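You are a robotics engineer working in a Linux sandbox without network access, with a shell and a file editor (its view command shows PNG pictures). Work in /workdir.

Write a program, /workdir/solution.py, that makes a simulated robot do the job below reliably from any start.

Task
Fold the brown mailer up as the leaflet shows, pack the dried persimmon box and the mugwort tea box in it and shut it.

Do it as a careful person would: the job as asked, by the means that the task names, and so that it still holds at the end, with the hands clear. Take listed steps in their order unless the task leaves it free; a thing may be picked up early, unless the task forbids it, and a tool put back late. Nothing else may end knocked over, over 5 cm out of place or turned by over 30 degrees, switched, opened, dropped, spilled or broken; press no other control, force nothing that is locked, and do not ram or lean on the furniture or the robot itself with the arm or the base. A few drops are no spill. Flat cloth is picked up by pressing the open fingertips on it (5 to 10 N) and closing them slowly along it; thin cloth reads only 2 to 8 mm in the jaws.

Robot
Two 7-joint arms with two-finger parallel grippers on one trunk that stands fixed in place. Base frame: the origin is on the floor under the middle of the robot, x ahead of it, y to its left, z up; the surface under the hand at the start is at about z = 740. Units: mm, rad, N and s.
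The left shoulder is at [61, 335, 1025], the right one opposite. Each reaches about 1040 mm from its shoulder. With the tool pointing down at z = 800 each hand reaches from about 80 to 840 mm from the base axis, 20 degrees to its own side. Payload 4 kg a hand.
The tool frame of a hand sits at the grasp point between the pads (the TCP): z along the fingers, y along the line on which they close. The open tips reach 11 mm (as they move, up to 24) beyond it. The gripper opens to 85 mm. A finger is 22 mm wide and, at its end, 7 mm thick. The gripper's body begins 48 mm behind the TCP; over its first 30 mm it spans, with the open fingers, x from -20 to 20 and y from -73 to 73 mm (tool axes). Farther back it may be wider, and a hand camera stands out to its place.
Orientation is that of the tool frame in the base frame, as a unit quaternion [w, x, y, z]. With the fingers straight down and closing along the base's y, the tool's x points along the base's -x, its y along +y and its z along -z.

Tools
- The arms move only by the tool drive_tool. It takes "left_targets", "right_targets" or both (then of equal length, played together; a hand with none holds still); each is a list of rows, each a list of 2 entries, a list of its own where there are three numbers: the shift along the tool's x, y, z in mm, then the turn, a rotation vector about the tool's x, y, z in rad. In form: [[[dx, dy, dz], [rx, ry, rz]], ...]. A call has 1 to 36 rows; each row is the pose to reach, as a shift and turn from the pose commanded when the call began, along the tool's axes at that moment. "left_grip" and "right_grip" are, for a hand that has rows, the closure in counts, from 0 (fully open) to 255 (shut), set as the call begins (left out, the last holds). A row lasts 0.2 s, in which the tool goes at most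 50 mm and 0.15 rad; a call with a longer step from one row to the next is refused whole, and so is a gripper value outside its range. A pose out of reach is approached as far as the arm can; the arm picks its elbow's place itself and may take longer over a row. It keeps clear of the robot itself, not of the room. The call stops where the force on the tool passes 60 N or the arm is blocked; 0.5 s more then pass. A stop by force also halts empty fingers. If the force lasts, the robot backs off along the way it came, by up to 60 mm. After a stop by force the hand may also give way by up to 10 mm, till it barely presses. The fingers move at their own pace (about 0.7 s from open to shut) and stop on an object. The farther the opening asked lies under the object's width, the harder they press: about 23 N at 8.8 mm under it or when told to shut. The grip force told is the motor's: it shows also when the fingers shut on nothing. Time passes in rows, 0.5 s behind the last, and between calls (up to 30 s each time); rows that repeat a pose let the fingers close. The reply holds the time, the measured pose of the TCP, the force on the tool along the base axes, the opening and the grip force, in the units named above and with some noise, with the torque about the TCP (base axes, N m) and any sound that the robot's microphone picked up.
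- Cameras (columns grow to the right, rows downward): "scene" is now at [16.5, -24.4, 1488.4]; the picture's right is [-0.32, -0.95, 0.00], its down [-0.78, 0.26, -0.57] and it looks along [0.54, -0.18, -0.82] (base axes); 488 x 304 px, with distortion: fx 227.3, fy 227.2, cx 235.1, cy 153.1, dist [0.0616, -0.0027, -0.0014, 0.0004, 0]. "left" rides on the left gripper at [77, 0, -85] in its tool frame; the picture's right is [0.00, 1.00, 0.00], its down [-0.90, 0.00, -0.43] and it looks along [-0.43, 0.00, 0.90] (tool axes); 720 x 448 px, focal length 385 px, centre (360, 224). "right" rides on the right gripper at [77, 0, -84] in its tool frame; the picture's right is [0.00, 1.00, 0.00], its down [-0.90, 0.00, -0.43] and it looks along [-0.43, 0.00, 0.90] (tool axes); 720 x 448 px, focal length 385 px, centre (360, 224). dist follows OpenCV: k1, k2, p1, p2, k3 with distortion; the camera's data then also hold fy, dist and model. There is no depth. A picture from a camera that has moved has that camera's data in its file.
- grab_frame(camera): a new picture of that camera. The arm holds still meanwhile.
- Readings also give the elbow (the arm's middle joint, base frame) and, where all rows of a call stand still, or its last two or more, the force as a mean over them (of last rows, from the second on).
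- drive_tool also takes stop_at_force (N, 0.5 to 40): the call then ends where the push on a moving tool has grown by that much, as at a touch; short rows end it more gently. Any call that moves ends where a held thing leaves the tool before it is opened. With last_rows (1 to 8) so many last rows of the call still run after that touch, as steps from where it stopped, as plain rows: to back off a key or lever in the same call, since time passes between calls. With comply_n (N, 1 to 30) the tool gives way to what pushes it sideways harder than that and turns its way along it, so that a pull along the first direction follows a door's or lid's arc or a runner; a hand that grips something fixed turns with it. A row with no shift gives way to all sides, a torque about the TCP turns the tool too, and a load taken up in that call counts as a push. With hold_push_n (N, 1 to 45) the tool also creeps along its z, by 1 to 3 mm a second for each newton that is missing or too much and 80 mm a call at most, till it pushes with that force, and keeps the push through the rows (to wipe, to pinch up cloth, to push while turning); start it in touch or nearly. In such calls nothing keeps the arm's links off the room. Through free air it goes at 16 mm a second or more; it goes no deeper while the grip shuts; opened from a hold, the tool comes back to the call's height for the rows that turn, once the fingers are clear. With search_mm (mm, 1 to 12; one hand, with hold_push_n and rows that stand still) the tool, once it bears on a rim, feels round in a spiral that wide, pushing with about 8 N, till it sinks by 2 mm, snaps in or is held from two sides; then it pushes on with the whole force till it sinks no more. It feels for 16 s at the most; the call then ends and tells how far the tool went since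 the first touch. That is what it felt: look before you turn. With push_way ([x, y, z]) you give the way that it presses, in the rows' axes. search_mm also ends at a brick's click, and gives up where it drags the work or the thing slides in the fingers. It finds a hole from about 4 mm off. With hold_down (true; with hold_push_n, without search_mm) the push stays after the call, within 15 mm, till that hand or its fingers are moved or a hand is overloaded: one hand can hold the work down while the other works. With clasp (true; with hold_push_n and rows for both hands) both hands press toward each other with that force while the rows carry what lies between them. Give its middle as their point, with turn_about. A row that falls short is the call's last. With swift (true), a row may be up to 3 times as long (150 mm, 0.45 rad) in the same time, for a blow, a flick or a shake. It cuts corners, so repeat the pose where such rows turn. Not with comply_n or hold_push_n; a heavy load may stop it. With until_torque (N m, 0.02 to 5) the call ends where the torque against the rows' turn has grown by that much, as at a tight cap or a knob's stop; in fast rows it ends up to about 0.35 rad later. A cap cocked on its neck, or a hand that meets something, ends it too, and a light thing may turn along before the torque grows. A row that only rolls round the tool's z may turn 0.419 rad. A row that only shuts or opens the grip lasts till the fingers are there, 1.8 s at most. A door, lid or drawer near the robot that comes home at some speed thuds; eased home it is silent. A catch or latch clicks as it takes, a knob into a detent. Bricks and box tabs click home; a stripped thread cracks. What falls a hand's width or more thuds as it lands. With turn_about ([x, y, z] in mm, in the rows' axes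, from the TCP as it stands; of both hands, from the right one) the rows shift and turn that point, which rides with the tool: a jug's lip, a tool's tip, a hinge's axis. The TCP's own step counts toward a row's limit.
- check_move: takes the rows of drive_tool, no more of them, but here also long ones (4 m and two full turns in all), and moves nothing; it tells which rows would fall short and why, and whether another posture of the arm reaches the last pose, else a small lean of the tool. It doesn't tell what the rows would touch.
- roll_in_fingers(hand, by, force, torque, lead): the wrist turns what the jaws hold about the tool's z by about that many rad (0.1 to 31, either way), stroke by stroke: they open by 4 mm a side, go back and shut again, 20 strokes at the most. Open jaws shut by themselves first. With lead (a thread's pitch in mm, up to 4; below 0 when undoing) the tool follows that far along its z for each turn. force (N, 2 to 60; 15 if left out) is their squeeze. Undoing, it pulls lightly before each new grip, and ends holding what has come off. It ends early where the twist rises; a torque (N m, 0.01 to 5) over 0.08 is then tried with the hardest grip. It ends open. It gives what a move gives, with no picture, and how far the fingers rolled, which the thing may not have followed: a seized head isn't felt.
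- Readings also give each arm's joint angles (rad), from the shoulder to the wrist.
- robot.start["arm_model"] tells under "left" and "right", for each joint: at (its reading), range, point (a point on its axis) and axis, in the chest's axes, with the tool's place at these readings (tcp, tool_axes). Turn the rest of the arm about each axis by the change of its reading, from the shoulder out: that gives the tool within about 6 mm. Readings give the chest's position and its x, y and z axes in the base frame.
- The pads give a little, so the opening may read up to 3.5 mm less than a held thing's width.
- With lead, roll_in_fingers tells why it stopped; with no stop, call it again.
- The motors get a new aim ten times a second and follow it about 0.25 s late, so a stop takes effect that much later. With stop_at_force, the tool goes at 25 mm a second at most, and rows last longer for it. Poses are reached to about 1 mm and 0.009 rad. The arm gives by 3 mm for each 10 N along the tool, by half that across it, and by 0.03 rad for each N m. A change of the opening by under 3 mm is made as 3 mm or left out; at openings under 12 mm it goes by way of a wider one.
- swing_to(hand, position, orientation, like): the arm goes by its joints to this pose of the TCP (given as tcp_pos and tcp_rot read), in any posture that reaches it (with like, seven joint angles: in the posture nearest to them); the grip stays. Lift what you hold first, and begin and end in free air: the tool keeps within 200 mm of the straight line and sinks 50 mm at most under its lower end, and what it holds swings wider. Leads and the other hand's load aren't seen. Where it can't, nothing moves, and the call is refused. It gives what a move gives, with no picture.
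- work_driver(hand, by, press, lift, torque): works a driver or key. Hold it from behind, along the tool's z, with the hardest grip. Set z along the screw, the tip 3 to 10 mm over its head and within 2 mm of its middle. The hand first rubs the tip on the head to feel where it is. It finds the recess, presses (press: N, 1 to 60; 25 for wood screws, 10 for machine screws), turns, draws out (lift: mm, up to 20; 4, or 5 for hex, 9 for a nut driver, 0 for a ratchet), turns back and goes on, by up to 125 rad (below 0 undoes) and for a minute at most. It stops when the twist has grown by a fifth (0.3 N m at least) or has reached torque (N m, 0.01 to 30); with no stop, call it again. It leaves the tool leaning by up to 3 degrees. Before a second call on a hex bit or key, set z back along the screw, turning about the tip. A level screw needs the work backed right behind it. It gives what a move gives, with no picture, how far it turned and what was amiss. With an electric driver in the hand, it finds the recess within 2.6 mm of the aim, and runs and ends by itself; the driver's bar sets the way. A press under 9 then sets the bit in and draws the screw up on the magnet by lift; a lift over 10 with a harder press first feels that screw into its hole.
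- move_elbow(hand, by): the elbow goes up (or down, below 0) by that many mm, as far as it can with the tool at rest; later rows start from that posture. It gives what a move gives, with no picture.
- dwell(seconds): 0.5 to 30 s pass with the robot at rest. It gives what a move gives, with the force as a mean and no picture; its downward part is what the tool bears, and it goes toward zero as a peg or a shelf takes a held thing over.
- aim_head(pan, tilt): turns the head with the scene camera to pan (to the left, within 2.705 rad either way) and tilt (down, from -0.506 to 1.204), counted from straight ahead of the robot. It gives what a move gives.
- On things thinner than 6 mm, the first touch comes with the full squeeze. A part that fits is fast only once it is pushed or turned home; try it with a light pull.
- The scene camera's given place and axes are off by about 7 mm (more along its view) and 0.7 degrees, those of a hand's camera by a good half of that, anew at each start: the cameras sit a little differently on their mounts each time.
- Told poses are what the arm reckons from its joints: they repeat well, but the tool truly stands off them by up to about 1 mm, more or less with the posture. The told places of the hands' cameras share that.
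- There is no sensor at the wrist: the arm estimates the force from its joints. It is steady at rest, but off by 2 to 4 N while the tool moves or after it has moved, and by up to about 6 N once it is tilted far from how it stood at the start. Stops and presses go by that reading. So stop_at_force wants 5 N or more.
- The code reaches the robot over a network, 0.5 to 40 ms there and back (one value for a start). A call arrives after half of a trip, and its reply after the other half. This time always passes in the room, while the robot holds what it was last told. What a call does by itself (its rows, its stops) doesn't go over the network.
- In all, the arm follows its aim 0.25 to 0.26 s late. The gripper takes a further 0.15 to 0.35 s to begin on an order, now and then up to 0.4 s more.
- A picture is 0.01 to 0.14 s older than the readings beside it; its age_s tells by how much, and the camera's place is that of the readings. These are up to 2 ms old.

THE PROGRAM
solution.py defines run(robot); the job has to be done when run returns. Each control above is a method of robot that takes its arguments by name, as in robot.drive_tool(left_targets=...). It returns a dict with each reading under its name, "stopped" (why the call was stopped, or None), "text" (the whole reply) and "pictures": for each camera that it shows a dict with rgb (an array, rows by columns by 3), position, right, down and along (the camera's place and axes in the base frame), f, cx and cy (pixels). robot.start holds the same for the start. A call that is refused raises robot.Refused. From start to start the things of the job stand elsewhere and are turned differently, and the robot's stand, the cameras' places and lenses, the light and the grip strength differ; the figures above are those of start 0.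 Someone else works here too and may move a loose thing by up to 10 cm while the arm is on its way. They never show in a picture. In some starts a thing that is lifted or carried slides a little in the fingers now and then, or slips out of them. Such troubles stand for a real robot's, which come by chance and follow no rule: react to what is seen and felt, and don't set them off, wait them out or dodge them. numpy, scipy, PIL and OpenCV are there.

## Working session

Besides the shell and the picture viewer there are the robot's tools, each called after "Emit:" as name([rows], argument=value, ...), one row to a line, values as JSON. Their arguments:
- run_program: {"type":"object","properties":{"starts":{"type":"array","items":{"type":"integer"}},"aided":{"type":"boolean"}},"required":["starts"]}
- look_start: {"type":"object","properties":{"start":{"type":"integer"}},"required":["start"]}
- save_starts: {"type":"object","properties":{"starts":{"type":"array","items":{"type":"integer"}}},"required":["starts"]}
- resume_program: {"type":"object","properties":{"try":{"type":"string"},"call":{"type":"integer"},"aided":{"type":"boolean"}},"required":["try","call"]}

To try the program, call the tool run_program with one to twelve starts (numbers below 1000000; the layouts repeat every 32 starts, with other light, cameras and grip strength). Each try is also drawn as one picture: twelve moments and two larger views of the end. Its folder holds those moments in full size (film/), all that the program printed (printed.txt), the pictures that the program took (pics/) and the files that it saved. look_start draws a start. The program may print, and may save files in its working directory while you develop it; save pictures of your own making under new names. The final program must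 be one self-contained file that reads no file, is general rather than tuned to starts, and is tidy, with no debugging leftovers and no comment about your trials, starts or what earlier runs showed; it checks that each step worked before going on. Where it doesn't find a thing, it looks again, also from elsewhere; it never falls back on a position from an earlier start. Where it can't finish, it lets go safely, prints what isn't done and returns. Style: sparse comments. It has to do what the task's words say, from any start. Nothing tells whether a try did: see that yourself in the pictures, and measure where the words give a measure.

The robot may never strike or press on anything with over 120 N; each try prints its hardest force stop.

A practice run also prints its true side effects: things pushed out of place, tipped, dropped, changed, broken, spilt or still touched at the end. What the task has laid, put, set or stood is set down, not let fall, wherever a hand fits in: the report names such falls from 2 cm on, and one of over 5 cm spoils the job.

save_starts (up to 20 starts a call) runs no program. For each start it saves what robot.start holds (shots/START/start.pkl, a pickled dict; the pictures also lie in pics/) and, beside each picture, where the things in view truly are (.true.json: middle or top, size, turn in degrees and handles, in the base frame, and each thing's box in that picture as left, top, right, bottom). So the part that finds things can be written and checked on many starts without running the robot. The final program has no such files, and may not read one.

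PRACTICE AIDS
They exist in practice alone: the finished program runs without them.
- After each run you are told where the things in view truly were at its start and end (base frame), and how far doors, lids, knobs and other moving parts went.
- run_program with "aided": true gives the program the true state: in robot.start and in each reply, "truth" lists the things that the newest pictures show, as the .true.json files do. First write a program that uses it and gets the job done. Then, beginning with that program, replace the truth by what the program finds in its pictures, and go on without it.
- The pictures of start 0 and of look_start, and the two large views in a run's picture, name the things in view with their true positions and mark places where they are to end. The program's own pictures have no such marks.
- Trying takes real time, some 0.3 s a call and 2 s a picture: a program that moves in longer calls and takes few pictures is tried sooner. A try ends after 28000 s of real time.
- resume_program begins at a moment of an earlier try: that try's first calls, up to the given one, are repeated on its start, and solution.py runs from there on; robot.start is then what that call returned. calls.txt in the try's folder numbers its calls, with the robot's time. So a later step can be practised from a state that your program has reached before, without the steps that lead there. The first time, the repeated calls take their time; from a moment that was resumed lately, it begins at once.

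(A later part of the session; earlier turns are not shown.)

```bash
cd /workdir && cat src/m_job.py && cat dev/hooks.py && cat mk.sh lq.sh
```

```text
# ---------------------------------------------------------------- the job

class Job:
    def __init__(self, robot):
        self.arms = Arms(robot)
        self.box = self.holds = None

    def vantage(self, side, frame=None):
        return (frame or self.box).tip((-30, side * 205, 195), attitude(side, 180, 25, 15))

    def overhead(self, side, frame=None):
        return (frame or self.box).tip((-40, side * 110, 260), attitude(side, 45, 20))

    def snap(self, side):
        self.arms.reply = dict(self.arms.reply, truth=self.arms.robot.grab_frame(camera=HAND[side])['truth'])
        self.box = true_frame(self.arms.reply)

    def look(self, side, *by_way_of):
        self.arms.go(side, *by_way_of, self.vantage(side), opening=0)
        self.snap(side)

    def survey(self):
        arms = self.arms
        self.box = true_frame(arms.reply)
        place = Frame(*self.box.origin[:2], 0)
        arms.swing(RIGHT, self.overhead(RIGHT, place), 1.5)
        arms.swing(LEFT, self.vantage(LEFT, place), -0.5)
        arms.move({side: [arms.goal[side]] for side in HAND}, opening={LEFT: 0, RIGHT: 0})
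        self.snap(LEFT), self.snap(RIGHT)
        arms.move({LEFT: [self.overhead(LEFT, place)], RIGHT: [self.vantage(RIGHT, place)]})
        self.snap(LEFT), self.snap(RIGHT)

    def press(self, side, x, y, R, give=15.0):
        """Holds the card down with shut fingertips; the arm's give makes the force."""
        self.arms.go(side, self.box.low_tip((x, y, 10), R))
        self.arms.go(side, self.box.low_tip((x, y, CARD - give), R), step=7)

    def let_go(self, side, up=35.0):
        self.arms.go(side, self.arms.shifted(side, (0, 0, up)), step=12)

    def square_up(self, goal):
        """Drags the blank with both hands till its front wall hangs over the table's edge."""
        arms = self.arms

        def tips(box, z):
            return {s: [box.tip((35, s * 165, z), attitude(s, roll))] for s, roll in ((LEFT, 50), (RIGHT, 180))}

        for _ in range(4):
            box = self.box
            if np.linalg.norm(box.origin - goal.origin) < 7 and abs(box.yaw - goal.yaw) < 2.5:
                return
            arms.move({s: tips(box, 50)[s] + tips(box, 9)[s] for s in HAND})
            arms.move(tips(box, -3), step=6)
            far = max(np.linalg.norm(tips(box, 0)[s][0][0] - tips(goal, 0)[s][0][0]) for s in HAND)
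            stops = [Frame(*(box.origin + t * (goal.origin - box.origin))[:2], box.yaw + 1.15 * t * (goal.yaw - box.yaw))
                     for t in np.linspace(0, 1 + 3 / far, int(far // 25) + 2)[1:]]
            arms.move({s: [tips(f, -3)[s][0] for f in stops] for s in HAND}, step=13)
            arms.move(tips(stops[-1], 20), step=12)
            self.box = goal
            self.look(RIGHT)

    def peel(self, side, R, x, crease, radius, angle):
        """Lifts a flat flap by friction: the finger's back pushes on its free edge and follows it round."""
        def at(a, r, z=0.0):
            return self.box.low_tip((x, side * (crease + r * cos(a) + 7.5), z + r * sin(a)), R)

        self.arms.go(side, at(0, radius + 9, 8))
        self.arms.go(side, at(0, radius + 8, -1.5), at(0, radius - 7, -1.0), step=4)
        self.arms.go(side, *(at(a, radius - 7, 0.5) for a in np.linspace(0, angle, int(angle / 5) + 1)[1:]))
        self.arms.go(side, at(angle, radius + 8, 2), step=8)

    def raise_back(self):
        arms, box = self.arms, self.box
        peeling, holding = attitude(RIGHT, 180, lean=10), attitude(LEFT, 20, lean=22)
        arms.move({LEFT: [box.low_tip((192, 45, 50), holding)], RIGHT: [box.low_tip((188, -160, 50), peeling)]})
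        self.press(LEFT, 192, 45, holding)
        self.peel(RIGHT, peeling, 188, WING_Y, 54.5, 75)
        self.let_go(LEFT)

        def wing(back, lid, fold, twist=0.0, depth=0.0):
            angles = {'back': back, 'lid': lid, ('wing', RIGHT): fold}
            R = turn(y=twist) @ attitude(RIGHT, 180, tilt=90)
            return box.tip(*carried(('wing', RIGHT), angles, (190, -123 + depth, MID), R), CARD)

        def through(*knots):
            return [wing(*(vec(*a) + t * (vec(*b) - a))) for a, b in zip(knots, knots[1:]) for t in np.arange(1, 7) / 6]

        holding = attitude(LEFT, 0, lean=44)
        arms.move({LEFT: [box.low_tip((-35, 10, 40), holding)],
                   RIGHT: [box.tip((190, -165, 75), attitude(RIGHT, 180, tilt=30)), wing(0, 0, 33, depth=-35)]},
                  opening={RIGHT: 24})
        self.press(LEFT, -35, 10, holding, 12)
        arms.go(RIGHT, wing(0, 0, 33), step=12)
        arms.grip(RIGHT, 0)
        most = (138, -12, -12, 14)
        arms.go(RIGHT, *through((0, 0, 33, 0), (30, 0, 15, 0), (65, -3, 0, 4), (100, -8, -8, 10), most))
        arms.wait(7)
        arms.go(RIGHT, *through(most, (108, -6, -6, 6), (78, 0, 4, 0)))
        arms.grip(RIGHT, 30)
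        arms.go(RIGHT, arms.backed(RIGHT, 70), step=20)
        self.let_go(LEFT)
        holding = attitude(LEFT, 10, tilt=25)
        arms.go(LEFT, box.low_tip((15, 55, 45), holding))
        self.press(LEFT, 15, 55, holding)
        self.look(RIGHT)

    def raise_front(self):
        arms, box, R = self.arms, self.box, attitude(RIGHT, lean=40)

        def nose(x, z):
            return box.pose(vec(x, -30, z), R, (-11, 0, tip_reach(0)))

        def under(a):
            overlap = 32 - a / 4
            return nose(-FLOOR_X - 62.5 * cos(a) + overlap * cos(50), 62.5 * sin(a) - overlap * sin(50))

        def behind(a, r=43.0):
            return nose(-FLOOR_X - r * cos(a) - MID * sin(a), MID + r * sin(a) - MID * cos(a))

        aside = box.tip((-90, -140, 140), attitude(RIGHT, 30, 5, 10))
        arms.go(RIGHT, aside, nose(-128, 45), nose(-128, 10))
        arms.go(RIGHT, nose(-128, -33), nose(-101, -33), step=20)
        arms.go(RIGHT, *(under(a) for a in range(0, 50, 7)), *(behind(a) for a in range(58, 143, 7)))
        arms.wait(7)
        arms.go(RIGHT, *(behind(a) for a in (120, 100, 80)), nose(-105, 60), step=15)
        self.look(RIGHT, nose(-105, 95), aside)

    def fold_ears(self, side):
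        arms, box = self.arms, self.box
        R = attitude(side, 180, tilt=55)
        arms.go(side, box.tip((-87, side * 190, 90), R))
        for end in (-1, 1):
            def at(inward, out):
                return box.tip((end * (65 - inward), side * (EAR_Y + out + 4.3), 32), R)

            def sweep(a):
                r, corner = (44, -11) if a <= 90 else (np.interp(a, (90, 150), (22, 43)), 11)
                return at(r * sin(a) - MID * cos(a) + corner, r * cos(a) + MID * sin(a))

            arms.go(side, at(-22, 75))
            arms.go(side, at(-22, 42), step=20)
            arms.go(side, *(sweep(a) for a in (*range(0, 161, 10), 167)))
            arms.wait(4)
            arms.go(side, at(34, -15), at(34, 75), step=20)
        self.look(side)

    def lift_flap(self, side):
        R = attitude(side, 180)
        self.arms.go(side, self.box.low_tip((0, side * 246, 50), R))
        self.peel(side, R, 0, 166, 63.3, 60)
        self.look(side)

    def hold_floor(self, side):
        R = attitude(side, 270, tilt=15)
        self.arms.go(side, self.box.low_tip((-8, side * 150, 150), R), self.box.low_tip((-3, side * 70, 85), R),
                     self.box.low_tip((-3, side * 55, 40), R), opening=0)
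        self.press(side, -3, side * 55, R)

    def hold_ears(self, side):
        """Stands the front and back walls up by drawing two ears together and pressing them on the floor."""
        arms, R = self.arms, attitude(side, 270)

        def at(z, opening):
            return self.box.tip((0, side * 97, z), R, opening)

        arms.go(side, self.box.tip((-3, side * 70, 90), attitude(side, 270, 10)), at(90, 0))
        arms.go(side, at(78, 66), opening=66, rest=3)
        arms.go(side, at(61, 66), step=5)
        arms.go(side, at(55, 46), opening=46, step=3, rest=1)
        arms.go(side, at(40, 28), opening=28, step=3, rest=1)
        firm = arms.goal[side]
        self.holds = {True: firm, False: (firm[0] + [0, 0, arms.lag(side)[2] + 1.5], firm[1])}

    def bear(self, side, firmly):
        """A firm hold on the ears leans the walls into the side wall's way; a light one lets the box slide."""
        if self.holds:
            self.arms.go(side, self.holds[firmly], step=3, rest=1)

    def raise_side(self, side):
        """Slips the fingertips under the lifted flap and sweeps the outer wall up."""
        arms, box = self.arms, self.box

        def tip(y, z, tilt):
            return box.tip((0, side * y, z), attitude(side, 180, tilt))

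        def sweep(a):
            r = np.interp(a, (0, 20, 50), (128, 120, 114))
            return tip(FLOOR_Y + r * cos(a), r * sin(a), np.interp(a, (12, 45), (28, 55)))

        arms.go(side, tip(245, 60, 20))
        arms.go(side, tip(243, 40, 20), tip(240, 7, 28), tip(227, 7, 28), step=15)
        arms.go(side, *(sweep(a) for a in np.arange(8, 105, 4)))
        arms.go(side, *(sweep(a) for a in (85, 70, 55, 40)), tip(235, 70, 55))

    def crease_side(self, side):
        """Breaks the first of the two creases at the wall's top: a push close to it, then a flat press on it."""
        arms, box = self.arms, self.box

        def corner(outer, top, inner, tilt, sink=0.0):
            angles = {('outer', side): outer, ('top', side): top, ('inner', side): inner}
            p, _ = carried(('inner', side), angles, (0, side * (INNER_Y + 16), 0))
            return box.pose(p - vec(0, 0, sink), attitude(side, 90, tilt), (11, 0, tip_reach(0)))

        arms.go(side, box.tip((0, side * 235, 65), attitude(side, 90, 55)), corner(22, 5, 20, 62))
        arms.go(side, *(corner(a, 5, 20, np.interp(a, (45, 90), (62, 45))) for a in range(26, 91, 4)))
        arms.go(side, corner(93, 15, 28, 30), corner(93, 35, 32, 12), corner(93, 60, 25, 2, 2), step=3)
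        self.bear(-side, False)
        arms.go(side, corner(93, 85, 5, -3, 6), corner(93, 90, 0, -8, 13), step=3)
        arms.wait(4)
        arms.go(side, corner(90, 60, 20, 0), corner(80, 40, 20, 20), corner(60, 40, 20, 35), corner(35, 30, 20, 50),
                box.tip((0, side * 235, 110), attitude(side, 110, 40)), step=20)
        self.bear(-side, True)
        self.look(side)

    def roll_side(self, side):
        """One finger tucks the inner wall down while the other follows the outer wall; then the jaws squeeze both."""
        arms, box = self.arms, self.box

        def tip(y, z):
            return box.tip((0, side * y, z), attitude(side))

        def pad(y, z, opening, tilt=0.0, roll=0.0):
            return box.pose(vec(0, side * y, z), attitude(side, roll, tilt), (0, -side * opening / 2, tip_reach(opening)))

        arms.go(side, box.tip((0, side * 235, 140), attitude(side, 60, 10)), pad(180, 115, 66, 10, 20),
                pad(160, 90, 66, 10, 15), opening=66)
        arms.go(side, pad(118, 86, 66, 10, 5), pad(98, 85, 66, 10), pad(78, 78, 66, 10), step=8)
        self.bear(-side, False)
        arms.go(side, pad(60, 65, 66, 5), pad(50, 52, 66), step=8)
        for y, z in ((53, 38), (60, 24), (65, 13), (70, 9)):
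            arms.go(side, pad(y, z, 101 - y), opening=101 - y, step=5, rest=1)
        self.unhand(-side)
        arms.go(side, pad(90, 10, 9.5), opening=0, step=2.5, rest=3)
        if arms.read(side, 'opening') > 13:
            raise Failed('the inner wall does not go home')
        arms.go(side, pad(90, 10, 9.5), opening=30, rest=2)
        arms.go(side, tip(95, 80), step=25)
        arms.go(side, tip(91, 80), opening=0, rest=2)
        arms.go(side, tip(91, 70), tip(91, 50), step=4, rest=1)

    def unhand(self, side):
        if self.holds:
            self.arms.go(side, self.box.tip((0, side * 97, 66), attitude(side, 270), 60), opening=60, step=6)
        else:
            self.let_go(side)
        self.holds = None

    def astride_wall(self, side, up=0.0):
        return self.box.tip((-26 - up / 3, side * 94.8, 52 + up), attitude(side, lean=42), 9)

    def beside(self, side, y=140):
        """A pose on the way to a forward lean that keeps the wrist from passing through straight."""
        return self.box.tip((-65, side * y, 140), attitude(side, 15, -5, 5))

    def steady(self, side):
        """Holds the box by a side wall, with the hand leaning out of the way."""
        arms = self.arms
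        arms.go(side, self.beside(side), self.astride_wall(side, 40), opening=32)
        arms.go(side, self.astride_wall(side), step=12)
        arms.grip(side, 0)

    def release(self, side):
        arms = self.arms
        arms.grip(side, 32)
        arms.go(side, self.astride_wall(side, 40), self.beside(side), step=25)

    def pack(self, side, name, item, size, level):
        arms, box = self.arms, self.box
        width, height = size[1:]
        R, z = attitude(side, 270), max(5.0, 12.5 - level)

        def at(x, y, h):
            return box.tip((x, side * y, z + h), R, width)

        for _ in range(4):
            arms.go(side, item.tip((0, 0, 40), R, width), opening=76)
            self.snap(side)
            item, was = true_item(arms.reply, name), item
            if np.linalg.norm(item.origin - was.origin) < 4:
                break
        arms.go(side, item.tip((0, 0, z), R, width), step=10)
        arms.grip(side, 0)
        arms.go(side, item.tip((0, 0, z + 15), R, width), step=10)
        arms.go(side, at(20, 225, 15), at(-8, 195, 20), at(-8, 178, 76), at(-8, 10, 76), at(2, 10, 60),
                at(2, 10, level + 15), step=30)
        arms.go(side, at(2, 10, level - 1), step=5)
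        arms.go(side, arms.goal[side], opening=width + 4, rest=2)
        arms.go(side, at(2, 10, 60), at(-10, 25, 95), step=20)

    def fold_tuck(self, side):
        arms, box = self.arms, self.box

        def pinch(fold, y=57.0, lid=0.0):
            angles = {'back': 90, 'lid': lid, 'tuck': fold}
            return box.tip(*carried('tuck', angles, (270, side * y, MID), attitude(side, 0, 90)), CARD)

        arms.go(side, box.tip((0, side * 150, 190), attitude(side, 270, 40)), pinch(5, 135, -5), opening=76)
        arms.go(side, pinch(5, lid=-5), step=20)
        arms.go(side, pinch(0), opening=0, step=4, rest=2)
        arms.go(side, *(pinch(a) for a in range(8, 137, 8)))
        arms.wait(6)
        arms.go(side, *(pinch(a) for a in range(128, 79, -8)))
        arms.grip(side, 30)
        arms.go(side, pinch(80, 165), step=25)

    def fold_wing(self, side):
        """Sweeps the wing round with one finger, then pinches it against the lid."""
        arms, box, R = self.arms, self.box, attitude(side, 270, 82)

        def tips(x, y, opening):
            return box.tip((x, side * y, 133), R, opening)

        def sweep(a):
            r, corner = (46, 7) if a <= 90 else (39, 0)
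            return tips(FLOOR_X - r * sin(a) + MID * cos(a) + corner + 25, WING_Y + r * cos(a) + MID * sin(a), 50)

        arms.go(side, tips(-10, 185, 50), tips(118, 175, 50), opening=50)
        arms.go(side, tips(118, 133, 50), step=20)
        arms.go(side, *(sweep(a) for a in range(0, 141, 10)))
        arms.go(side, tips(FLOOR_X - 3, 50, 12), opening=12, rest=2)
        arms.wait(3)
        arms.go(side, tips(FLOOR_X - 8, 55, 50), opening=50, rest=2)
        arms.go(side, tips(FLOOR_X - 12, 90, 50), tips(FLOOR_X - 12, 135, 50), step=15)

    def shut_lid(self, side):
        """One hand's jaws sit astride the tuck's crease and steer it in; the other presses the lid home."""
        arms, box, other = self.arms, self.box, -side

        def astride(lid, tuck, opening, lean=0.0):
            p, _ = carried('tuck', {'back': 90, 'lid': lid, 'tuck': tuck}, (TUCK_X + 34, side * 22, 0))
            return box.pose(p, attitude(side, 270, 0, lean), (0, -side * opening / 2, tip_reach(opening)))

        def on_lid(lid, above=0.0):
            p, _ = carried('lid', {'back': 90, 'lid': lid}, (LID_X + 85, other * 62, 0))
            return box.pose(p + vec(0, 0, above), attitude(other, 270, 25), (11, 0, tip_reach(0)))

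        arms.go(side, box.tip((40, side * 170, 235), attitude(side, 270, 40)), box.tip((50, side * 22, 225), attitude(side, 270), 60),
                opening=60)
        arms.go(side, astride(0, 65, 60), step=15)
        arms.go(side, *(astride(0, a, 60) for a in range(70, 125, 6)))
        arms.go(side, astride(2, 124, 31), opening=31, step=8, rest=2)
        arms.go(side, *(astride(a, 122, 31) for a in range(8, 25, 4)))
        arms.grip(other, 32)
        arms.go(other, arms.backed(other, 45), self.beside(other, 200))
        arms.go(other, box.tip((-15, other * 200, 150), attitude(other, 270, 25)), opening=0)
        arms.go(side, *(astride(a, 120, 36, (a - 24) * 0.55) for a in range(28, 69, 4)), opening=36)
        arms.go(other, on_lid(68, 25), on_lid(68, 8), on_lid(69), step=20)
        arms.go(side, arms.backed(side, 60), opening=48, step=12)
        arms.go(other, *(on_lid(a) for a in range(72, 91, 2)), on_lid(90, -5), on_lid(90, -10))
        arms.wait(5)
        self.let_go(other, 50)

    def run(self, goal, items):
        arms = self.arms
        self.survey()
        self.square_up(goal)
        self.raise_back()
        self.raise_front()
        self.fold_ears(RIGHT)
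        self.let_go(LEFT)
        arms.go(LEFT, self.box.tip((0, 75, 100), attitude(LEFT, 10, 25)), self.box.tip((-30, 190, 170), attitude(LEFT, 40, 25)))
        self.hold_floor(RIGHT)
        self.look(LEFT)
        self.fold_ears(LEFT)
        self.lift_flap(LEFT)
        self.raise_side(LEFT)
        self.let_go(RIGHT)
        self.hold_ears(RIGHT)
        self.look(LEFT)
        self.crease_side(LEFT)
        self.roll_side(LEFT)
        self.look(RIGHT, self.box.tip((0, -110, 110), attitude(RIGHT, 270), 60), self.box.tip((-20, -190, 170), attitude(RIGHT, 270, 15)))
        self.lift_flap(RIGHT)
        self.raise_side(RIGHT)
        self.crease_side(RIGHT)
        self.roll_side(RIGHT)
        self.finish(items)

    def finish(self, items):
        arms = self.arms
        self.let_go(RIGHT, 50)
        self.look(RIGHT, self.box.tip((-30, -190, 160), attitude(RIGHT, 20, 15)))
        self.steady(RIGHT)
        self.look(LEFT, arms.shifted(LEFT, (0, 0, 30)), self.box.tip((-30, 190, 160), attitude(LEFT, 20, 15)))
        for side, (name, item, size), level in zip((LEFT, RIGHT), items, (CARD, CARD + 20)):
            arms.go(side, item.tip((0, -side * 10, 170), attitude(side, 270)), opening=76)
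            self.snap(side)
            self.pack(side, name, true_item(arms.reply, name), size, level)
            self.look(side, self.box.tip((-30, side * 150, 150), attitude(side, 270, 15)))
            if side == LEFT:
                self.steady(LEFT)
                self.release(RIGHT)
                self.look(RIGHT)
        self.fold_tuck(RIGHT)
        self.fold_wing(RIGHT)
        self.look(RIGHT, self.box.tip((-10, -190, 150), attitude(RIGHT, 270, 60)))
        self.steady(RIGHT)
        self.release(LEFT)
        self.look(LEFT)
        self.fold_wing(LEFT)
        self.look(LEFT, self.box.tip((-10, 190, 150), attitude(LEFT, 270, 60)))
        self.shut_lid(LEFT)
        arms.move({side: [self.vantage(side)] for side in HAND})
        self.snap(LEFT), self.snap(RIGHT)

# ---- dev hooks
import json
def things(o):
    t=o['truth']
    if isinstance(t,dict): t=t.get('things',t)
    return {x['name'].replace('brown mailer ',''):x for x in t}
def ang(o):
    if 'truth' not in o: return ''
    T=things(o); m=T.get('brown mailer')
    return ' '.join(f"{''.join(w[0] for w in n.split())}={t['now']:.{DEC}f}" for n,t in sorted(T.items()) if 'now' in t and abs(t['now'])>0.9)+(f" M{m['centre']} {m['yaw']+90} {m['tilt']}".replace('.0','') if m else '')
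def true_frame(o):
    T=things(o); m=T['brown mailer']; A=[(0,0)]; B=[m['centre'][:2]]
    flat=lambda *n:all(k in T and abs(T[k]['now'])<3 for k in n)
    for n,p in(('front wall',(-59,0)),('back wall',(59,0)),('left outer wall',(0,98.3)),('right outer wall',(0,-98.3))):
        if n in T: A.append(p); B.append(T[n]['pivot'][:2])
    for n,s in(('left',1),('right',-1)):
        if flat(n+' outer wall',n+' wall top'):
            A.append((0,161.3*s)); B.append(T[n+' wall top']['pivot'][:2])
            if n+' inner wall' in T: A.append((0,168.2*s)); B.append(T[n+' inner wall']['pivot'][:2])
    A=np.array(A,float); B=np.array(B,float)
    if len(A)<3: return Frame(m['centre'][0],m['centre'][1],m['yaw']+90)
    a=(A-A.mean(0))@[1,1j]; c=(B-B.mean(0))@[1,1j]; z=(c*a.conj()).sum(); z/=abs(z)
    t=B.mean(0)@[1,1j]-z*(A.mean(0)@[1,1j]); return Frame(t.real,t.imag,np.degrees(np.angle(z)))
class Logged:
    def __init__(s,r): s.r=r; s.start=r.start; s.Refused=r.Refused; s.n=0; s.job=None; s.f=open('log.txt','w'); s.g=open('goals.txt','w'); s.n=BASE; s.pend=None
    def note(s):
        j=s.job
        if j: s.g.write(json.dumps([s.n,{k:[p.tolist(),R.tolist()] for k,(p,R) in j.arms.goal.items()},[*j.box.origin[:2],j.box.yaw] if j.box else None])+'\n'); s.g.flush()
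    def __getattr__(s,name):
        fn=getattr(s.r,name)
        def call(**k):
            import sys
            s.note()
            o=fn(**k); s.n+=1
            if name=='grab_frame':
                import pickle; j=s.job; pickle.dump(dict(pic=o['pictures'][k['camera']],truth=o.get('truth'),camera=k['camera'],box=[*j.box.origin[:2],j.box.yaw] if j.box else None,angles=dict(getattr(j,'angles',{}))),open(f'v{s.n:03d}.pkl','wb'))
            fr=sys._getframe(1)
            while fr and (fr.f_code.co_name in('move','go','grip','wait','<lambda>','swing','snap')): fr=fr.f_back
            t=f"{s.n} {fr.f_code.co_name[:12]}:{fr.f_lineno} t{o.get('time')}"
            for sd,h in HAND.items():
                if h+'_tcp_pos' not in o or (name=='drive_tool' and h+'_targets' not in k) or name in('grab_frame','check_move'): continue
                w,x,y,z=o[h+'_tcp_rot']; R=Rotation.from_quat([x,y,z,w]).as_matrix(); p=np.array(o[h+'_tcp_pos'])+R[:,2]*tip_reach(max(0,min(85,o[h+'_opening'])))
                F=getattr(s.job,'box',None); p=F.local(p) if F else p
                t+=f" {h[0].upper()}{p.round(1).tolist()} F{np.round(o[h+'_ft_force']).astype(int).tolist()} o{o[h+'_opening']:.0f}/{o[h+'_grip_force']:.0f}".replace(', ',' ')
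            note=' / '.join(l for l in o.get('text','').split('\n') if l and not l.startswith(('time','left_','right_','chest','head')) and 'joints allow' not in l)
            s.f.write(t+' '+ang(o)+' '+note[:260]+' ## '+str(o.get('left_joint angles'))+str(o.get('right_joint angles'))+'\n'); s.f.flush()
            return o
        return call

BASE=0; STATE=None; DEC=0
def begin(robot):
    robot=Logged(robot); j=Job(robot); robot.job=j
    if STATE:
        j.arms.goal={int(k):(np.array(p),np.array(R)) for k,(p,R) in STATE[1].items()}
        if STATE[2]: j.box=Frame(*STATE[2])
    return robot,j
def true_item(o,name):
    t=things(o)[name]; return Frame(*t['centre'][:2],(t['yaw']+180)%180-90)
#!/bin/bash
# mk.sh [TRY CALL] < run.py
cd /workdir; cat src/[a-z]_*.py dev/hooks.py > solution.py
if [ -n "$1" ]; then echo "BASE=$2" >> solution.py; g=$(ls runs/$1*/goals.txt 2>/dev/null); [ -n "$g" ] && echo "STATE=json.loads('''$(grep "^\[$(($2-1))," $g | tail -1)''')" >> solution.py; fi
cat >> solution.py
#!/bin/bash
W=300 ./lg.sh "$@" | grep -v taken | sed -E "s/ (${X:-[lr]lw|tf})=[^ ]*//g; s/ l=-1 / /; s/ t[0-9.]+ / /; s/, 74[12]\]/]/; s/stopped in row/STOP/; s/; the comm.*//" | cut -c1-230
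```

```bash
cd /workdir && cat tmp/mock.py; echo ------; cat tmp/data.py; echo ------; cat tmp/v8.py; echo ------; cat tmp/v9.py; cat lg.sh; cat tmp/jj.py
```

```text
import sys,os,pickle,numpy as np,json
np.set_printoptions(precision=2,suppress=True,linewidth=150)
G={}; exec(open('/workdir/src/core0.py').read(),G); exec(open('/workdir/src/kin0.py').read(),G)
class Mock:
    class Refused(Exception): pass
    def __init__(s,n):
        s.start=pickle.load(open(f'/workdir/shots/{n}/start.pkl','rb')); s.start['truth']=json.load(open(f'/workdir/shots/{n}/pics/000_scene.true.json'))
        s.A={h:G['Arm'](G['ARM_MODEL'][h]) for h in('left','right')}
        s.q={h:np.array(s.start[h+'_joint angles']) for h in s.A}; s.n=0; s.t=0
        s.c={h:(np.array(s.start[h+'_tcp_pos']),G['q2R'](s.start['%s_tcp_rot'%h])) for h in s.A}; s.o={h:85. for h in s.A}; s.hook=None
    def reply(s):
        d=dict(s.start,truth=s.start.get('truth')); d['text']=''; d['stopped']=None; d['time']=round(s.t,1); s.n+=1
        for h in s.A: d[h+'_tcp_pos']=s.c[h][0].tolist(); d[h+'_tcp_rot']=G['R2q'](s.c[h][1]); d[h+'_joint angles']=s.q[h].tolist(); d[h+'_opening']=s.o[h]
        return d
    def where(s):
        fr=sys._getframe(2)
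        while fr.f_code.co_name in('move','go','grip','wait','call','press','let_go'): fr=fr.f_back
        return f'{fr.f_code.co_name}:{fr.f_lineno}'
    def drive_tool(s,**k):
        n=max(len(k.get(h+'_targets',[])) for h in s.A); s.t+=0.5+0.2*n; base=dict(s.c); worst={h:(9,0) for h in s.A}
        for h in s.A:
            if h+'_grip' in k: s.o[h]=85*(1-k[h+'_grip']/255)
        for i in range(n):
            for h in s.A:
                if h+'_targets' not in k: continue
                d,w=k[h+'_targets'][i]; p0,R0=base[h]; new=(p0+R0@d,R0@G['rv'](w))
                assert np.linalg.norm(new[0]-s.c[h][0])<50 and np.linalg.norm(G['lg'](new[1].T@s.c[h][1]))<0.15,s.where()
                s.c[h]=new; s.q[h],e=s.A[h].ik(*s.c[h],s.q[h],24,0.15); m=s.A[h].margin(s.q[h])
                worst[h]=min(worst[h],(m.min() if e<1 else -1,int(m.argmin())+1))
            if s.hook: s.hook(s,s.where())
        for h in s.A:
            if worst[h][0]<0.12: print('!!!',s.n+1,s.where(),h,'margin %.2f joint %d'%worst[h],s.c[h][0],s.q[h])
        return s.reply()
    def swing_to(s,hand,position,orientation,like):
        s.c[hand]=(np.array(position),G['q2R'](orientation)); s.q[hand],e=s.A[hand].ik(*s.c[hand],like,80,0.15); print('swing',hand,s.q[hand],round(e,1)); s.t+=3; return s.reply()
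    def grab_frame(s,camera): return dict(s.reply(),pictures=s.start['pictures'])
    def dwell(s,seconds): s.t+=seconds; return s.reply()
    def __getattr__(s,n): return lambda **k:s.reply()
def load():
    ns={'__name__':'sol'}; exec(compile(open('/workdir/solution.py').read(),'solution.py','exec'),ns); return ns
if __name__=='__main__':
    os.makedirs('/tmp/mk',exist_ok=True); os.chdir('/tmp/mk'); ns=load(); m=Mock(int(sys.argv[1])); tf=ns['true_frame']; ns['true_frame']=lambda o:tf(o) if m.n<10 else m.box(); J=ns['Job']; I=J.__init__
    def init(j,r): I(j,r); m.box=lambda:j.box
    J.__init__=init
    ns['run'](m); print('calls',m.n,'time',round(m.t))
------
import pickle,glob,json,re,numpy as np,cv2
def load_ns(parts='abc'):
    ns={'__name__':'sol'}
    src=''.join(open(f).read() for f in sorted(glob.glob('/workdir/src/[a-z]_*.py')) if f.split('/')[-1][0] in parts)+open('/workdir/dev/hooks.py').read()
    exec(compile(src,'all.py','exec'),ns); open('/tmp/all.py','w').write(src); return ns
def true_angles(truth):
    t=truth.get('things',truth) if isinstance(truth,dict) else truth; out={}
    for x in t:
        if 'now' not in x: continue
        n=x['name'].replace('brown mailer ',''); s=1 if n.startswith('left') else -1 if n.startswith('right') else 0
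        k={'front wall':'front','back wall':'back','lid':'lid','tuck flap':'tuck','front ear':'front ear','back ear':'back ear','outer wall':'outer','wall top':'top','inner wall':'inner','lid wing':'wing'}[n.split(' ',1)[1] if s else n]
        out[(k,s) if s else k]=x['now']
    return out
def looks(run):
    log=[l for l in open(f'/workdir/runs/{run}/log.txt')]; out=[]; step=''
    for l in log:
        n,f=l.split()[:2]; f=f.split(':')[0]
        if f not in('look','press','let_go','bear','unhand','run','finish'): step=f
        if ' tNone' in l:
            try: d=pickle.load(open(f'/workdir/runs/{run}/v{int(n):03d}.pkl','rb'))
            except Exception: continue
            d['n']=int(n); d['step']=step; d['true']=true_angles(d['truth']); out.append(d)
    return out
def short(a): return ' '.join((k[:2] if isinstance(k,str) else 'LR'[k[1]<0]+''.join(w[0] for w in k[0].split()))+'=%.0f'%v for k,v in a.items() if abs(v)>0.7)
def overlay(N,v,pic,shape,st,signal='card',zoom=1):
    im=cv2.resize(np.ascontiguousarray(pic['rgb'][...,::-1]),None,fx=zoom,fy=zoom,interpolation=cv2.INTER_CUBIC); sl=shape(st); w,n=v.outline(sl,st)
    if len(w):
        uv=v.project(w@np.vstack(sl),st); g=v.edges(signal,uv,n,3)
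        for p,d in zip(uv,g): cv2.circle(im,tuple(np.int32(((p+0.5)*zoom-0.5)*8)),10,(0,0,255) if np.isnan(d) else (0,255,0) if abs(d)<1 else (0,255,255),-1,cv2.LINE_AA,3)
    return im
def sheet(ims,cols,size,path='/workdir/tmp/a.png'):
    ims=[cv2.resize(i,size,interpolation=cv2.INTER_AREA) for i in ims]
    while len(ims)%cols: ims.append(ims[0]*0)
    cv2.imwrite(path,np.vstack([np.hstack(ims[i:i+cols]) for i in range(0,len(ims),cols)]))
------
import sys,time,os; sys.path.insert(0,'/workdir/tmp')
from data import *
N=load_ns(); globals().update({k:v for k,v in N.items() if not k.startswith('__')})
np.set_printoptions(precision=1,suppress=True,linewidth=170)
def expect(step,s,count):
    if step=='raise_back': return {'back':(76,6),'lid':(-7,3),('wing',-1):(6,3)}
    if step=='raise_front': return {'front':(77,6)}
    if step=='fold_ears': return {'back':(63,5),'front':(65,5),('front ear',s):(89,4),('back ear',s):(89,4)}
    if step=='peel': return {('top',s):(2,2),('inner',s):(16,10)}
    if step=='hold_ears': return {'back':(92,2),'front':(92,2),'lid':(-11,3),('outer',s):(42,6),('top',s):(3,3),('inner',s):(19,5)}
    if step=='crease_side': return {('outer',s):(47,6),('top',s):(53,6),('inner',s):(20,6)}
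    if step=='roll_side' and count<2: return {'back':(89,2),'front':(89,2),'lid':(-9,3),**{(n,-s if count==0 else s):(a,1) for n,a in(('outer',89.6),('top',93),('inner',87))}}
    if step=='fold_wing': return {'back':(91,2),'lid':(-6,3),'tuck':(80,5),('wing',s):(96,4)}
    if step=='shut_lid': return {'lid':(89,3),'tuck':(91,1)}
    return {}
ims=[]
for run in sys.argv[1:]:
    L=looks(run)
    if run=='049_start12': L=[d for d in L if d['n']<168]+looks('052_start12')
    else: L=[d for d in L if d['n']<(166 if run[-1] in'3' or run[-2:]=='t5' else 172)]
    T=true_frame(L[0]); V=[View(d['camera'],d['pic']) for d in L[:4]]
    sp=dict(x=20,y=20,yaw=5); sp.update({(c,i):s for c in('left','right') for i,s in enumerate(CAMERA_SPREAD)})
    st,mm=fit(V,mailer,'card',dict(x=T.origin[0],y=T.origin[1],yaw=T.yaw),sp); print(run,np.array([st['x']-T.origin[0],st['y']-T.origin[1],st['yaw']-T.yaw]),*[np.array([st[c,i] for i in range(3)]) for c in('left','right')])
    edge=Frame(470 if run=='049_start3' else 420,0,0); folds={}; rolls=0; last=None
    for d in L[4:]:
        s=1 if d['camera']=='left' else -1
        if 'brown mailer' not in things(d) or np.linalg.norm(np.array(d['pic']['position'])[:2]-d['box'][:2])>300 or d['pic']['position'][2]<1000: continue
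        F=true_frame(d); v=View(d['camera'],d['pic']); ex=expect(d['step'],s,rolls) if d['step']!=last or d['step']=='fold_wing' else {}; rolls+=d['step']=='roll_side'; last=d['step']
        if d['step']=='square_up': st.update(x=d['box'][0],y=d['box'][1],yaw=d['box'][2])
        res=[]
        for f in([{**folds,**ex},folds] if ex else [folds]):
            res.append(fit([v],mailer,'card',{**{k:x for k,x in st.items() if k not in PANELS},**{k:a for k,(a,_) in f.items()}},dict(x=4,y=4,yaw=1.5,**{})|{k:g for k,(_,g) in f.items()}))
        folds.update(ex); st,mm=res[0]
        print(d['n'],d['camera'][0],d['step'][:11].ljust(11),np.array([st['x']-F.origin[0],st['y']-F.origin[1],st['yaw']-F.yaw]),mm,*((res[1][1],np.int32(prefers(v,mailer,res[0][0],res[1][0],edge))) if ex else ()),short({k:st[k] for k in ex}))
        ims.append(overlay(N,v,d['pic'],mailer,st)[:330,60:660])
sheet(ims[2:22],4,(480,264))
------
import sys,time,os; sys.path.insert(0,'/workdir/tmp')
from data import *
N=load_ns(); globals().update({k:v for k,v in N.items() if not k.startswith('__')})
np.set_printoptions(precision=1,suppress=True,linewidth=170)
def rep(e,v,T):
    out=[]
    for it in(PERSIMMONS,TEA):
        r=e.spot(v,it); t=T[it.name]
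        out.append('-' if r is None else f"{r[0].origin[:2]-t['centre'][:2]} {(r[0].yaw-t['yaw']+180)%180-90:.0f} {'ok' if r[1] else 'part'}")
    return out
for run in sorted(glob.glob('/workdir/runs/053*')):
    run=run.split('/')[-1]; L=looks(run)
    if len(L)<14: continue
    T={t['name']:t for d in L for t in things(d).values()}; F=true_frame({'truth':list(T.values())})
    V=[View(d['camera'],d['pic']) for d in [L[i] for i in(0,7,2,12,9,5)]]
    e=Eyes(None); e.box=Frame(F.origin[0]+20,F.origin[1]-20,F.yaw+3); t=time.time(); e.calibrate(V)
    print(run,e.box.origin[:2]-F.origin[:2],round(e.box.yaw-F.yaw,2),'edge',e.edge.origin[:2],round(e.edge.yaw,2),round(time.time()-t,1),rep(e,V[0],T),rep(e,V[1],T))
e=Eyes(None); e.edge=Frame(420,0,0)
for n in range(32):
    s=pickle.load(open(f'/workdir/shots/{n}/start.pkl','rb')); T=things({'truth':json.load(open(f'/workdir/shots/{n}/pics/000_scene.true.json'))})
    e.edge=Frame(470 if T[TEA.name]['centre'][0]>700 else 420,0,0); print(n,rep(e,View('scene',s['pictures']['scene']),T),end=' | ' if n%2==0 else '\n')
#!/bin/bash
# lg.sh [from [to]] : log of the newest run, without joints
d=$(ls -d /workdir/runs/* | tail -1); [ -n "$D" ] && d=$(ls -d /workdir/runs/$D*)
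f=$(find $d -name log.txt); sed 's/ ##.*//' $f | awk -v a=${1:-0} -v b=${2:-9999} '$1>=a && $1<=b' | cut -c1-${W:-200}
import sys,re,json
for d in sys.argv[1:]:
    print(d); last=[None,None]
    for l in open(f'/workdir/runs/{d}/log.txt'):
        q=re.findall(r'\[[^\]]*\]',l.split('##')[1])
        if len(q)<2: continue
        for i in (0,1):
            v=json.loads(q[i])
            if v!=last[i] and (v[5]<0.35 or abs(v[6])>2.85 or abs(v[4])>2.2 or v[5]>1.95 or v[1]>1.9) and (last[i] is None or max(abs(a-b) for a,b in zip(v,last[i]))>0.15): print('  ',*l.split()[:2],'LR'[i],v)
            last[i]=v
```

```bash
cd /workdir && ls runs | tail -30; cat run4.py; D=049_start12 X='zzz' ./lq.sh 1 60
```

```text
036_start4
037_start4
038_start4
039_start4
040_start4
041_start25
041_start3
041_start5
042_start25
043_start25
044_start25
045_start25
046_start25
047_start25
048_start25
049_start12
049_start25
049_start3
049_start5
050_start12
051_start12
052_start12
053_start0
053_start1
053_start12
053_start16
053_start19
053_start26
053_start6
053_start9
def run(robot):
    robot,self=begin(robot); arms=self.arms
    self.box=true_frame(arms.reply); place=Frame(*self.box.origin[:2],0)
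    park=lambda s:place.tip((60,s*330,230),attitude(s,270))
    arms.swing(RIGHT,park(RIGHT),-1.2); arms.swing(LEFT,park(LEFT),-1.6)
    arms.move({side:[arms.goal[side]] for side in HAND},opening={LEFT:0,RIGHT:0})
    for s in HAND:
        robot.grab_frame(camera=HAND[s])
        for pose in (place.tip((-10,s*40,240),attitude(s,270,10)),self.vantage(s,place),place.tip((100,s*205,215),attitude(s,180,25,5)),place.tip((0,s*20,230),attitude(s,150)),self.overhead(s,place),place.tip((20,s*40,230),attitude(s,10))):
            arms.go(s,pose,rest=1); robot.grab_frame(camera=HAND[s])
        if s==LEFT: arms.go(s,place.tip((0,s*330,230),attitude(s,90)))
1 survey:264 L[-122.5 126.7 261.2] F[0 0 -1] o85/0 R[31.0 -117.6 271.9] F[0 1 -1] o85/0  M[559, -45] -34 0 
2 survey:265 L[-144.7 156.3 206.5] F[2 -1 0] o85/0 R[30.5 -117.5 272.2] F[0 1 -2] o85/0  M[559, -45] -34 0 
3 survey:266 L[-138.8 153.8 195.3] F[1 -1 0] o0/27 R[28.0 -113.9 260.0] F[0 1 -2] o0/28  M[559, -45] -34 0 
6 survey:268 L[-94.4 69.1 260.3] F[2 2 -1] o0/26 R[89.2 -187.1 194.9] F[1 -1 -2] o0/29  M[559, -45] -34 0 
9 square_up:290 L[34.6 165.7 8.5] F[1 0 0] o0/27 R[34.7 -164.8 8.9] F[0 0 -1] o0/29  M[559, -45] -34 0 
10 square_up:291 L[35.4 164.5 2.0] F[-2 0 7] o0/27 R[34.9 -164.4 1.9] F[-3 0 9] o0/27  M[559, -45] -34 0 
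11 square_up:295 L[-145.9 157.5 2.4] F[4 -1 6] o0/27 R[61.4 -99.1 2.0] F[-3 -4 9] o0/27  M[532, -1] -6 0 
12 square_up:296 L[-150.1 157.0 20.0] F[0 -1 -3] o0/26 R[60.0 -97.7 20.7] F[0 0 -1] o0/29  M[532, 0] -5 0 
13 look:257 R[-30.3 -204.7 195.3] F[0 1 -1] o0/28  M[532, 0] -5 0 
15 square_up:290 L[35.1 164.5 9.1] F[1 0 1] o0/26 R[34.9 -164.3 9.4] F[-1 -1 0] o0/29  M[532, 0] -5 0 
16 square_up:291 L[35.1 165.5 2.1] F[-3 2 10] o0/26 R[35.1 -164.9 2.0] F[-2 -2 8] o0/28  M[532, 0] -6 0 
17 square_up:295 L[-9.1 164.6 2.3] F[6 0 7] o0/27 R[29.1 -162.5 2.1] F[2 -2 8] o0/27  M[515, 0] -1 0 
18 square_up:296 L[-13.0 165.0 19.8] F[0 1 -2] o0/27 R[25.5 -162.5 19.9] F[0 -2 -1] o0/28  M[514, 1] -1 0 
19 look:257 R[-30.0 -205.1 195.1] F[0 0 -2] o0/28  M[514, 1] -1 0 
21 square_up:290 L[34.4 164.6 9.3] F[0 1 -1] o0/26 R[35.4 -165.1 8.5] F[0 0 -1] o0/29  M[514, 1] -1 0 
22 square_up:291 L[34.7 164.6 2.1] F[-2 2 10] o0/27 R[35.1 -165.3 2.1] F[-2 -1 8] o0/27  M[514, 1] -1 0 
23 square_up:295 L[20.9 164.1 2.3] F[5 0 6] o0/26 R[33.1 -165.1 1.8] F[2 -2 8] o0/27  M[508, 0] 0 0 
24 square_up:296 L[18.1 165.8 20.3] F[0 0 -2] o0/27 R[29.7 -164.9 19.9] F[0 -1 -1] o0/28  M[507, 0] 0 0 
25 look:257 R[-29.9 -205.0 195.1] F[0 -1 -2] o0/29  M[507, 0] 0 0 
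27 raise_back:313 L[191.9 45.4 54.8] F[0 -1 0] o0/27 R[188.8 -161.3 53.1] F[0 0 -1] o0/29  M[507, 0] 0 0 
28 press:273 L[191.3 44.8 14.0] F[1 0 -1] o0/27  M[507, 0] 0 0 
29 press:274 L[193.5 44.3 5.4] F[-5 4 18] o0/26  M[509, 0] 0 0 
30 peel:305 R[187.2 -158.6 10.1] F[0 0 -2] o0/29  M[509, 0] 0 0 
31 peel:306 R[188.3 -147.4 1.0] F[-1 -5 1] o0/29  M[509, -1] 0 0 
32 peel:307 R[188.4 -110.0 52.0] F[-2 -5 4] o0/29 rlw=72 M[509, -1] 0 0 
33 peel:308 R[187.9 -110.4 65.2] F[0 0 -2] o0/29 rlw=34 M[509, -1] 0 0 
34 let_go:277 L[191.6 45.1 27.0] F[1 -1 -1] o0/26 rlw=34 M[508, -1] 0 0 
35 raise_back:327 L[-34.9 9.8 47.7] F[2 -1 0] o0/27 R[189.8 -147.1 39.5] F[1 0 -3] o24/0 rlw=34 M[508, -1] 0 0 
36 press:273 L[-35.5 10.1 17.8] F[1 -3 1] o0/27 rlw=34 M[508, -1] 0 0 
37 press:274 L[-34.6 9.7 9.6] F[-5 2 25] o0/27 rlw=34 M[509, -1] 0 0 
38 raise_back:331 R[189.6 -117.2 20.6] F[0 -1 -2] o24/0 rlw=34 M[509, -1] 0 0 
39 raise_back:332 R[190.0 -117.4 21.0] F[1 -2 -3] o3/32 rlw=34 M[509, -1] 0 0 
40 raise_back:334 R[-16.2 -125.3 107.6] F[8 -6 2] o4/33 bw=136 fw=1 l=-19 rbe=-2 rlw=-10 M[506, -3] -2 0 
41 raise_back:335 L[-36.3 9.1 9.5] F[-5 1 24] o0/27 R[-16.6 -125.2 107.1] F[8 -6 1] o4/33 bw=137 fw=1 l=-20 rbe=-4 rlw=-10 M[506, -3] -2 0 
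42 raise_back:336 R[83.3 -123.7 129.3] F[1 -3 -5] o3/32 bw=81 fw=1 lbe=-1 l=-4 rbe=-1 rlw=4 M[510, -1] 0 0 
43 raise_back:337 R[83.8 -123.8 129.9] F[1 -1 -4] o30/0 bw=77 fw=1 lbe=-1 l=-6 rbe=-1 rlw=5 M[510, -1] 0 0 
44 raise_back:338 R[79.2 -193.8 131.1] F[2 0 -4] o30/0 bw=76 fw=1 lbe=-1 rbe=-1 rlw=6 M[510, -1] 0 0 
45 let_go:277 L[-35.4 10.6 32.6] F[1 -2 -1] o0/27 bw=76 fw=1 lbe=-1 l=-6 rbe=-1 rlw=6 M[510, -1] 0 0 
46 raise_back:341 L[15.1 54.7 49.4] F[1 0 0] o0/27 bw=76 fw=1 lbe=-1 l=-6 rbe=-1 rlw=6 M[510, -1] 0 0 
47 press:273 L[14.7 54.5 13.8] F[1 1 1] o0/26 bw=76 fw=1 lbe=-1 l=-6 rbe=-1 rlw=6 M[510, -1] 0 0 
48 press:274 L[14.9 54.5 3.3] F[-5 5 25] o0/26 bw=76 fw=1 lbe=-1 l=-6 rbe=-1 rlw=6 M[510, -1] 0 0 
49 look:257 R[-30.2 -204.9 195.4] F[0 -1 -3] o0/30 bw=76 fw=1 lbe=-1 l=-6 rbe=-1 rlw=6 M[510, -1] 0 0 
51 raise_front:359 R[-136.5 -29.6 2.3] F[1 0 -1] o0/30 bw=76 fw=1 lbe=-1 l=-6 rbe=-1 M[510, -1] 0 0 
52 raise_front:360 R[-109.7 -29.7 -40.3] F[1 -1 -1] o0/30 bw=76 fw=1 lbe=-1 l=-6 M[510, -2] 0 0 
53 raise_front:361 R[-33.9 -28.6 25.8] F[-2 1 1] o0/27 bw=73 fw=131 lbe=-1 l=-6 M[516, -4] 3 0 
54 raise_front:362 L[15.1 54.0 3.2] F[0 2 21] o0/26 R[-33.5 -28.6 25.6] F[-1 1 1] o0/27 bw=73 fw=132 lbe=-1 l=-6 M[516, -4] 3 0 
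55 raise_front:363 R[-114.1 -30.0 52.4] F[0 0 -2] o0/30 bw=73 fw=77 lbe=-1 l=-6 rbe=-1 M[516, -4] 3 0 
56 look:257 R[-30.3 -204.1 195.5] F[1 0 -2] o0/30 bw=73 fw=77 lbe=-1 l=-6 rbe=-1 M[516, -4] 3 0 
58 fold_ears:369 R[-87.3 -189.6 90.0] F[0 -1 -2] o0/30 bw=73 fw=77 lbe=-1 l=-6 M[516, -4] 3 0 
59 fold_ears:378 R[-87.6 -174.4 31.5] F[1 -1 -4] o0/30 bw=73 fw=77 lbe=-1 M[516, -4] 3 0 
60 fold_ears:379 R[-87.5 -140.9 32.0] F[1 -1 -3] o0/30 bw=73 fw=77 lbe=-1 M[516, -4] 3 0 
```

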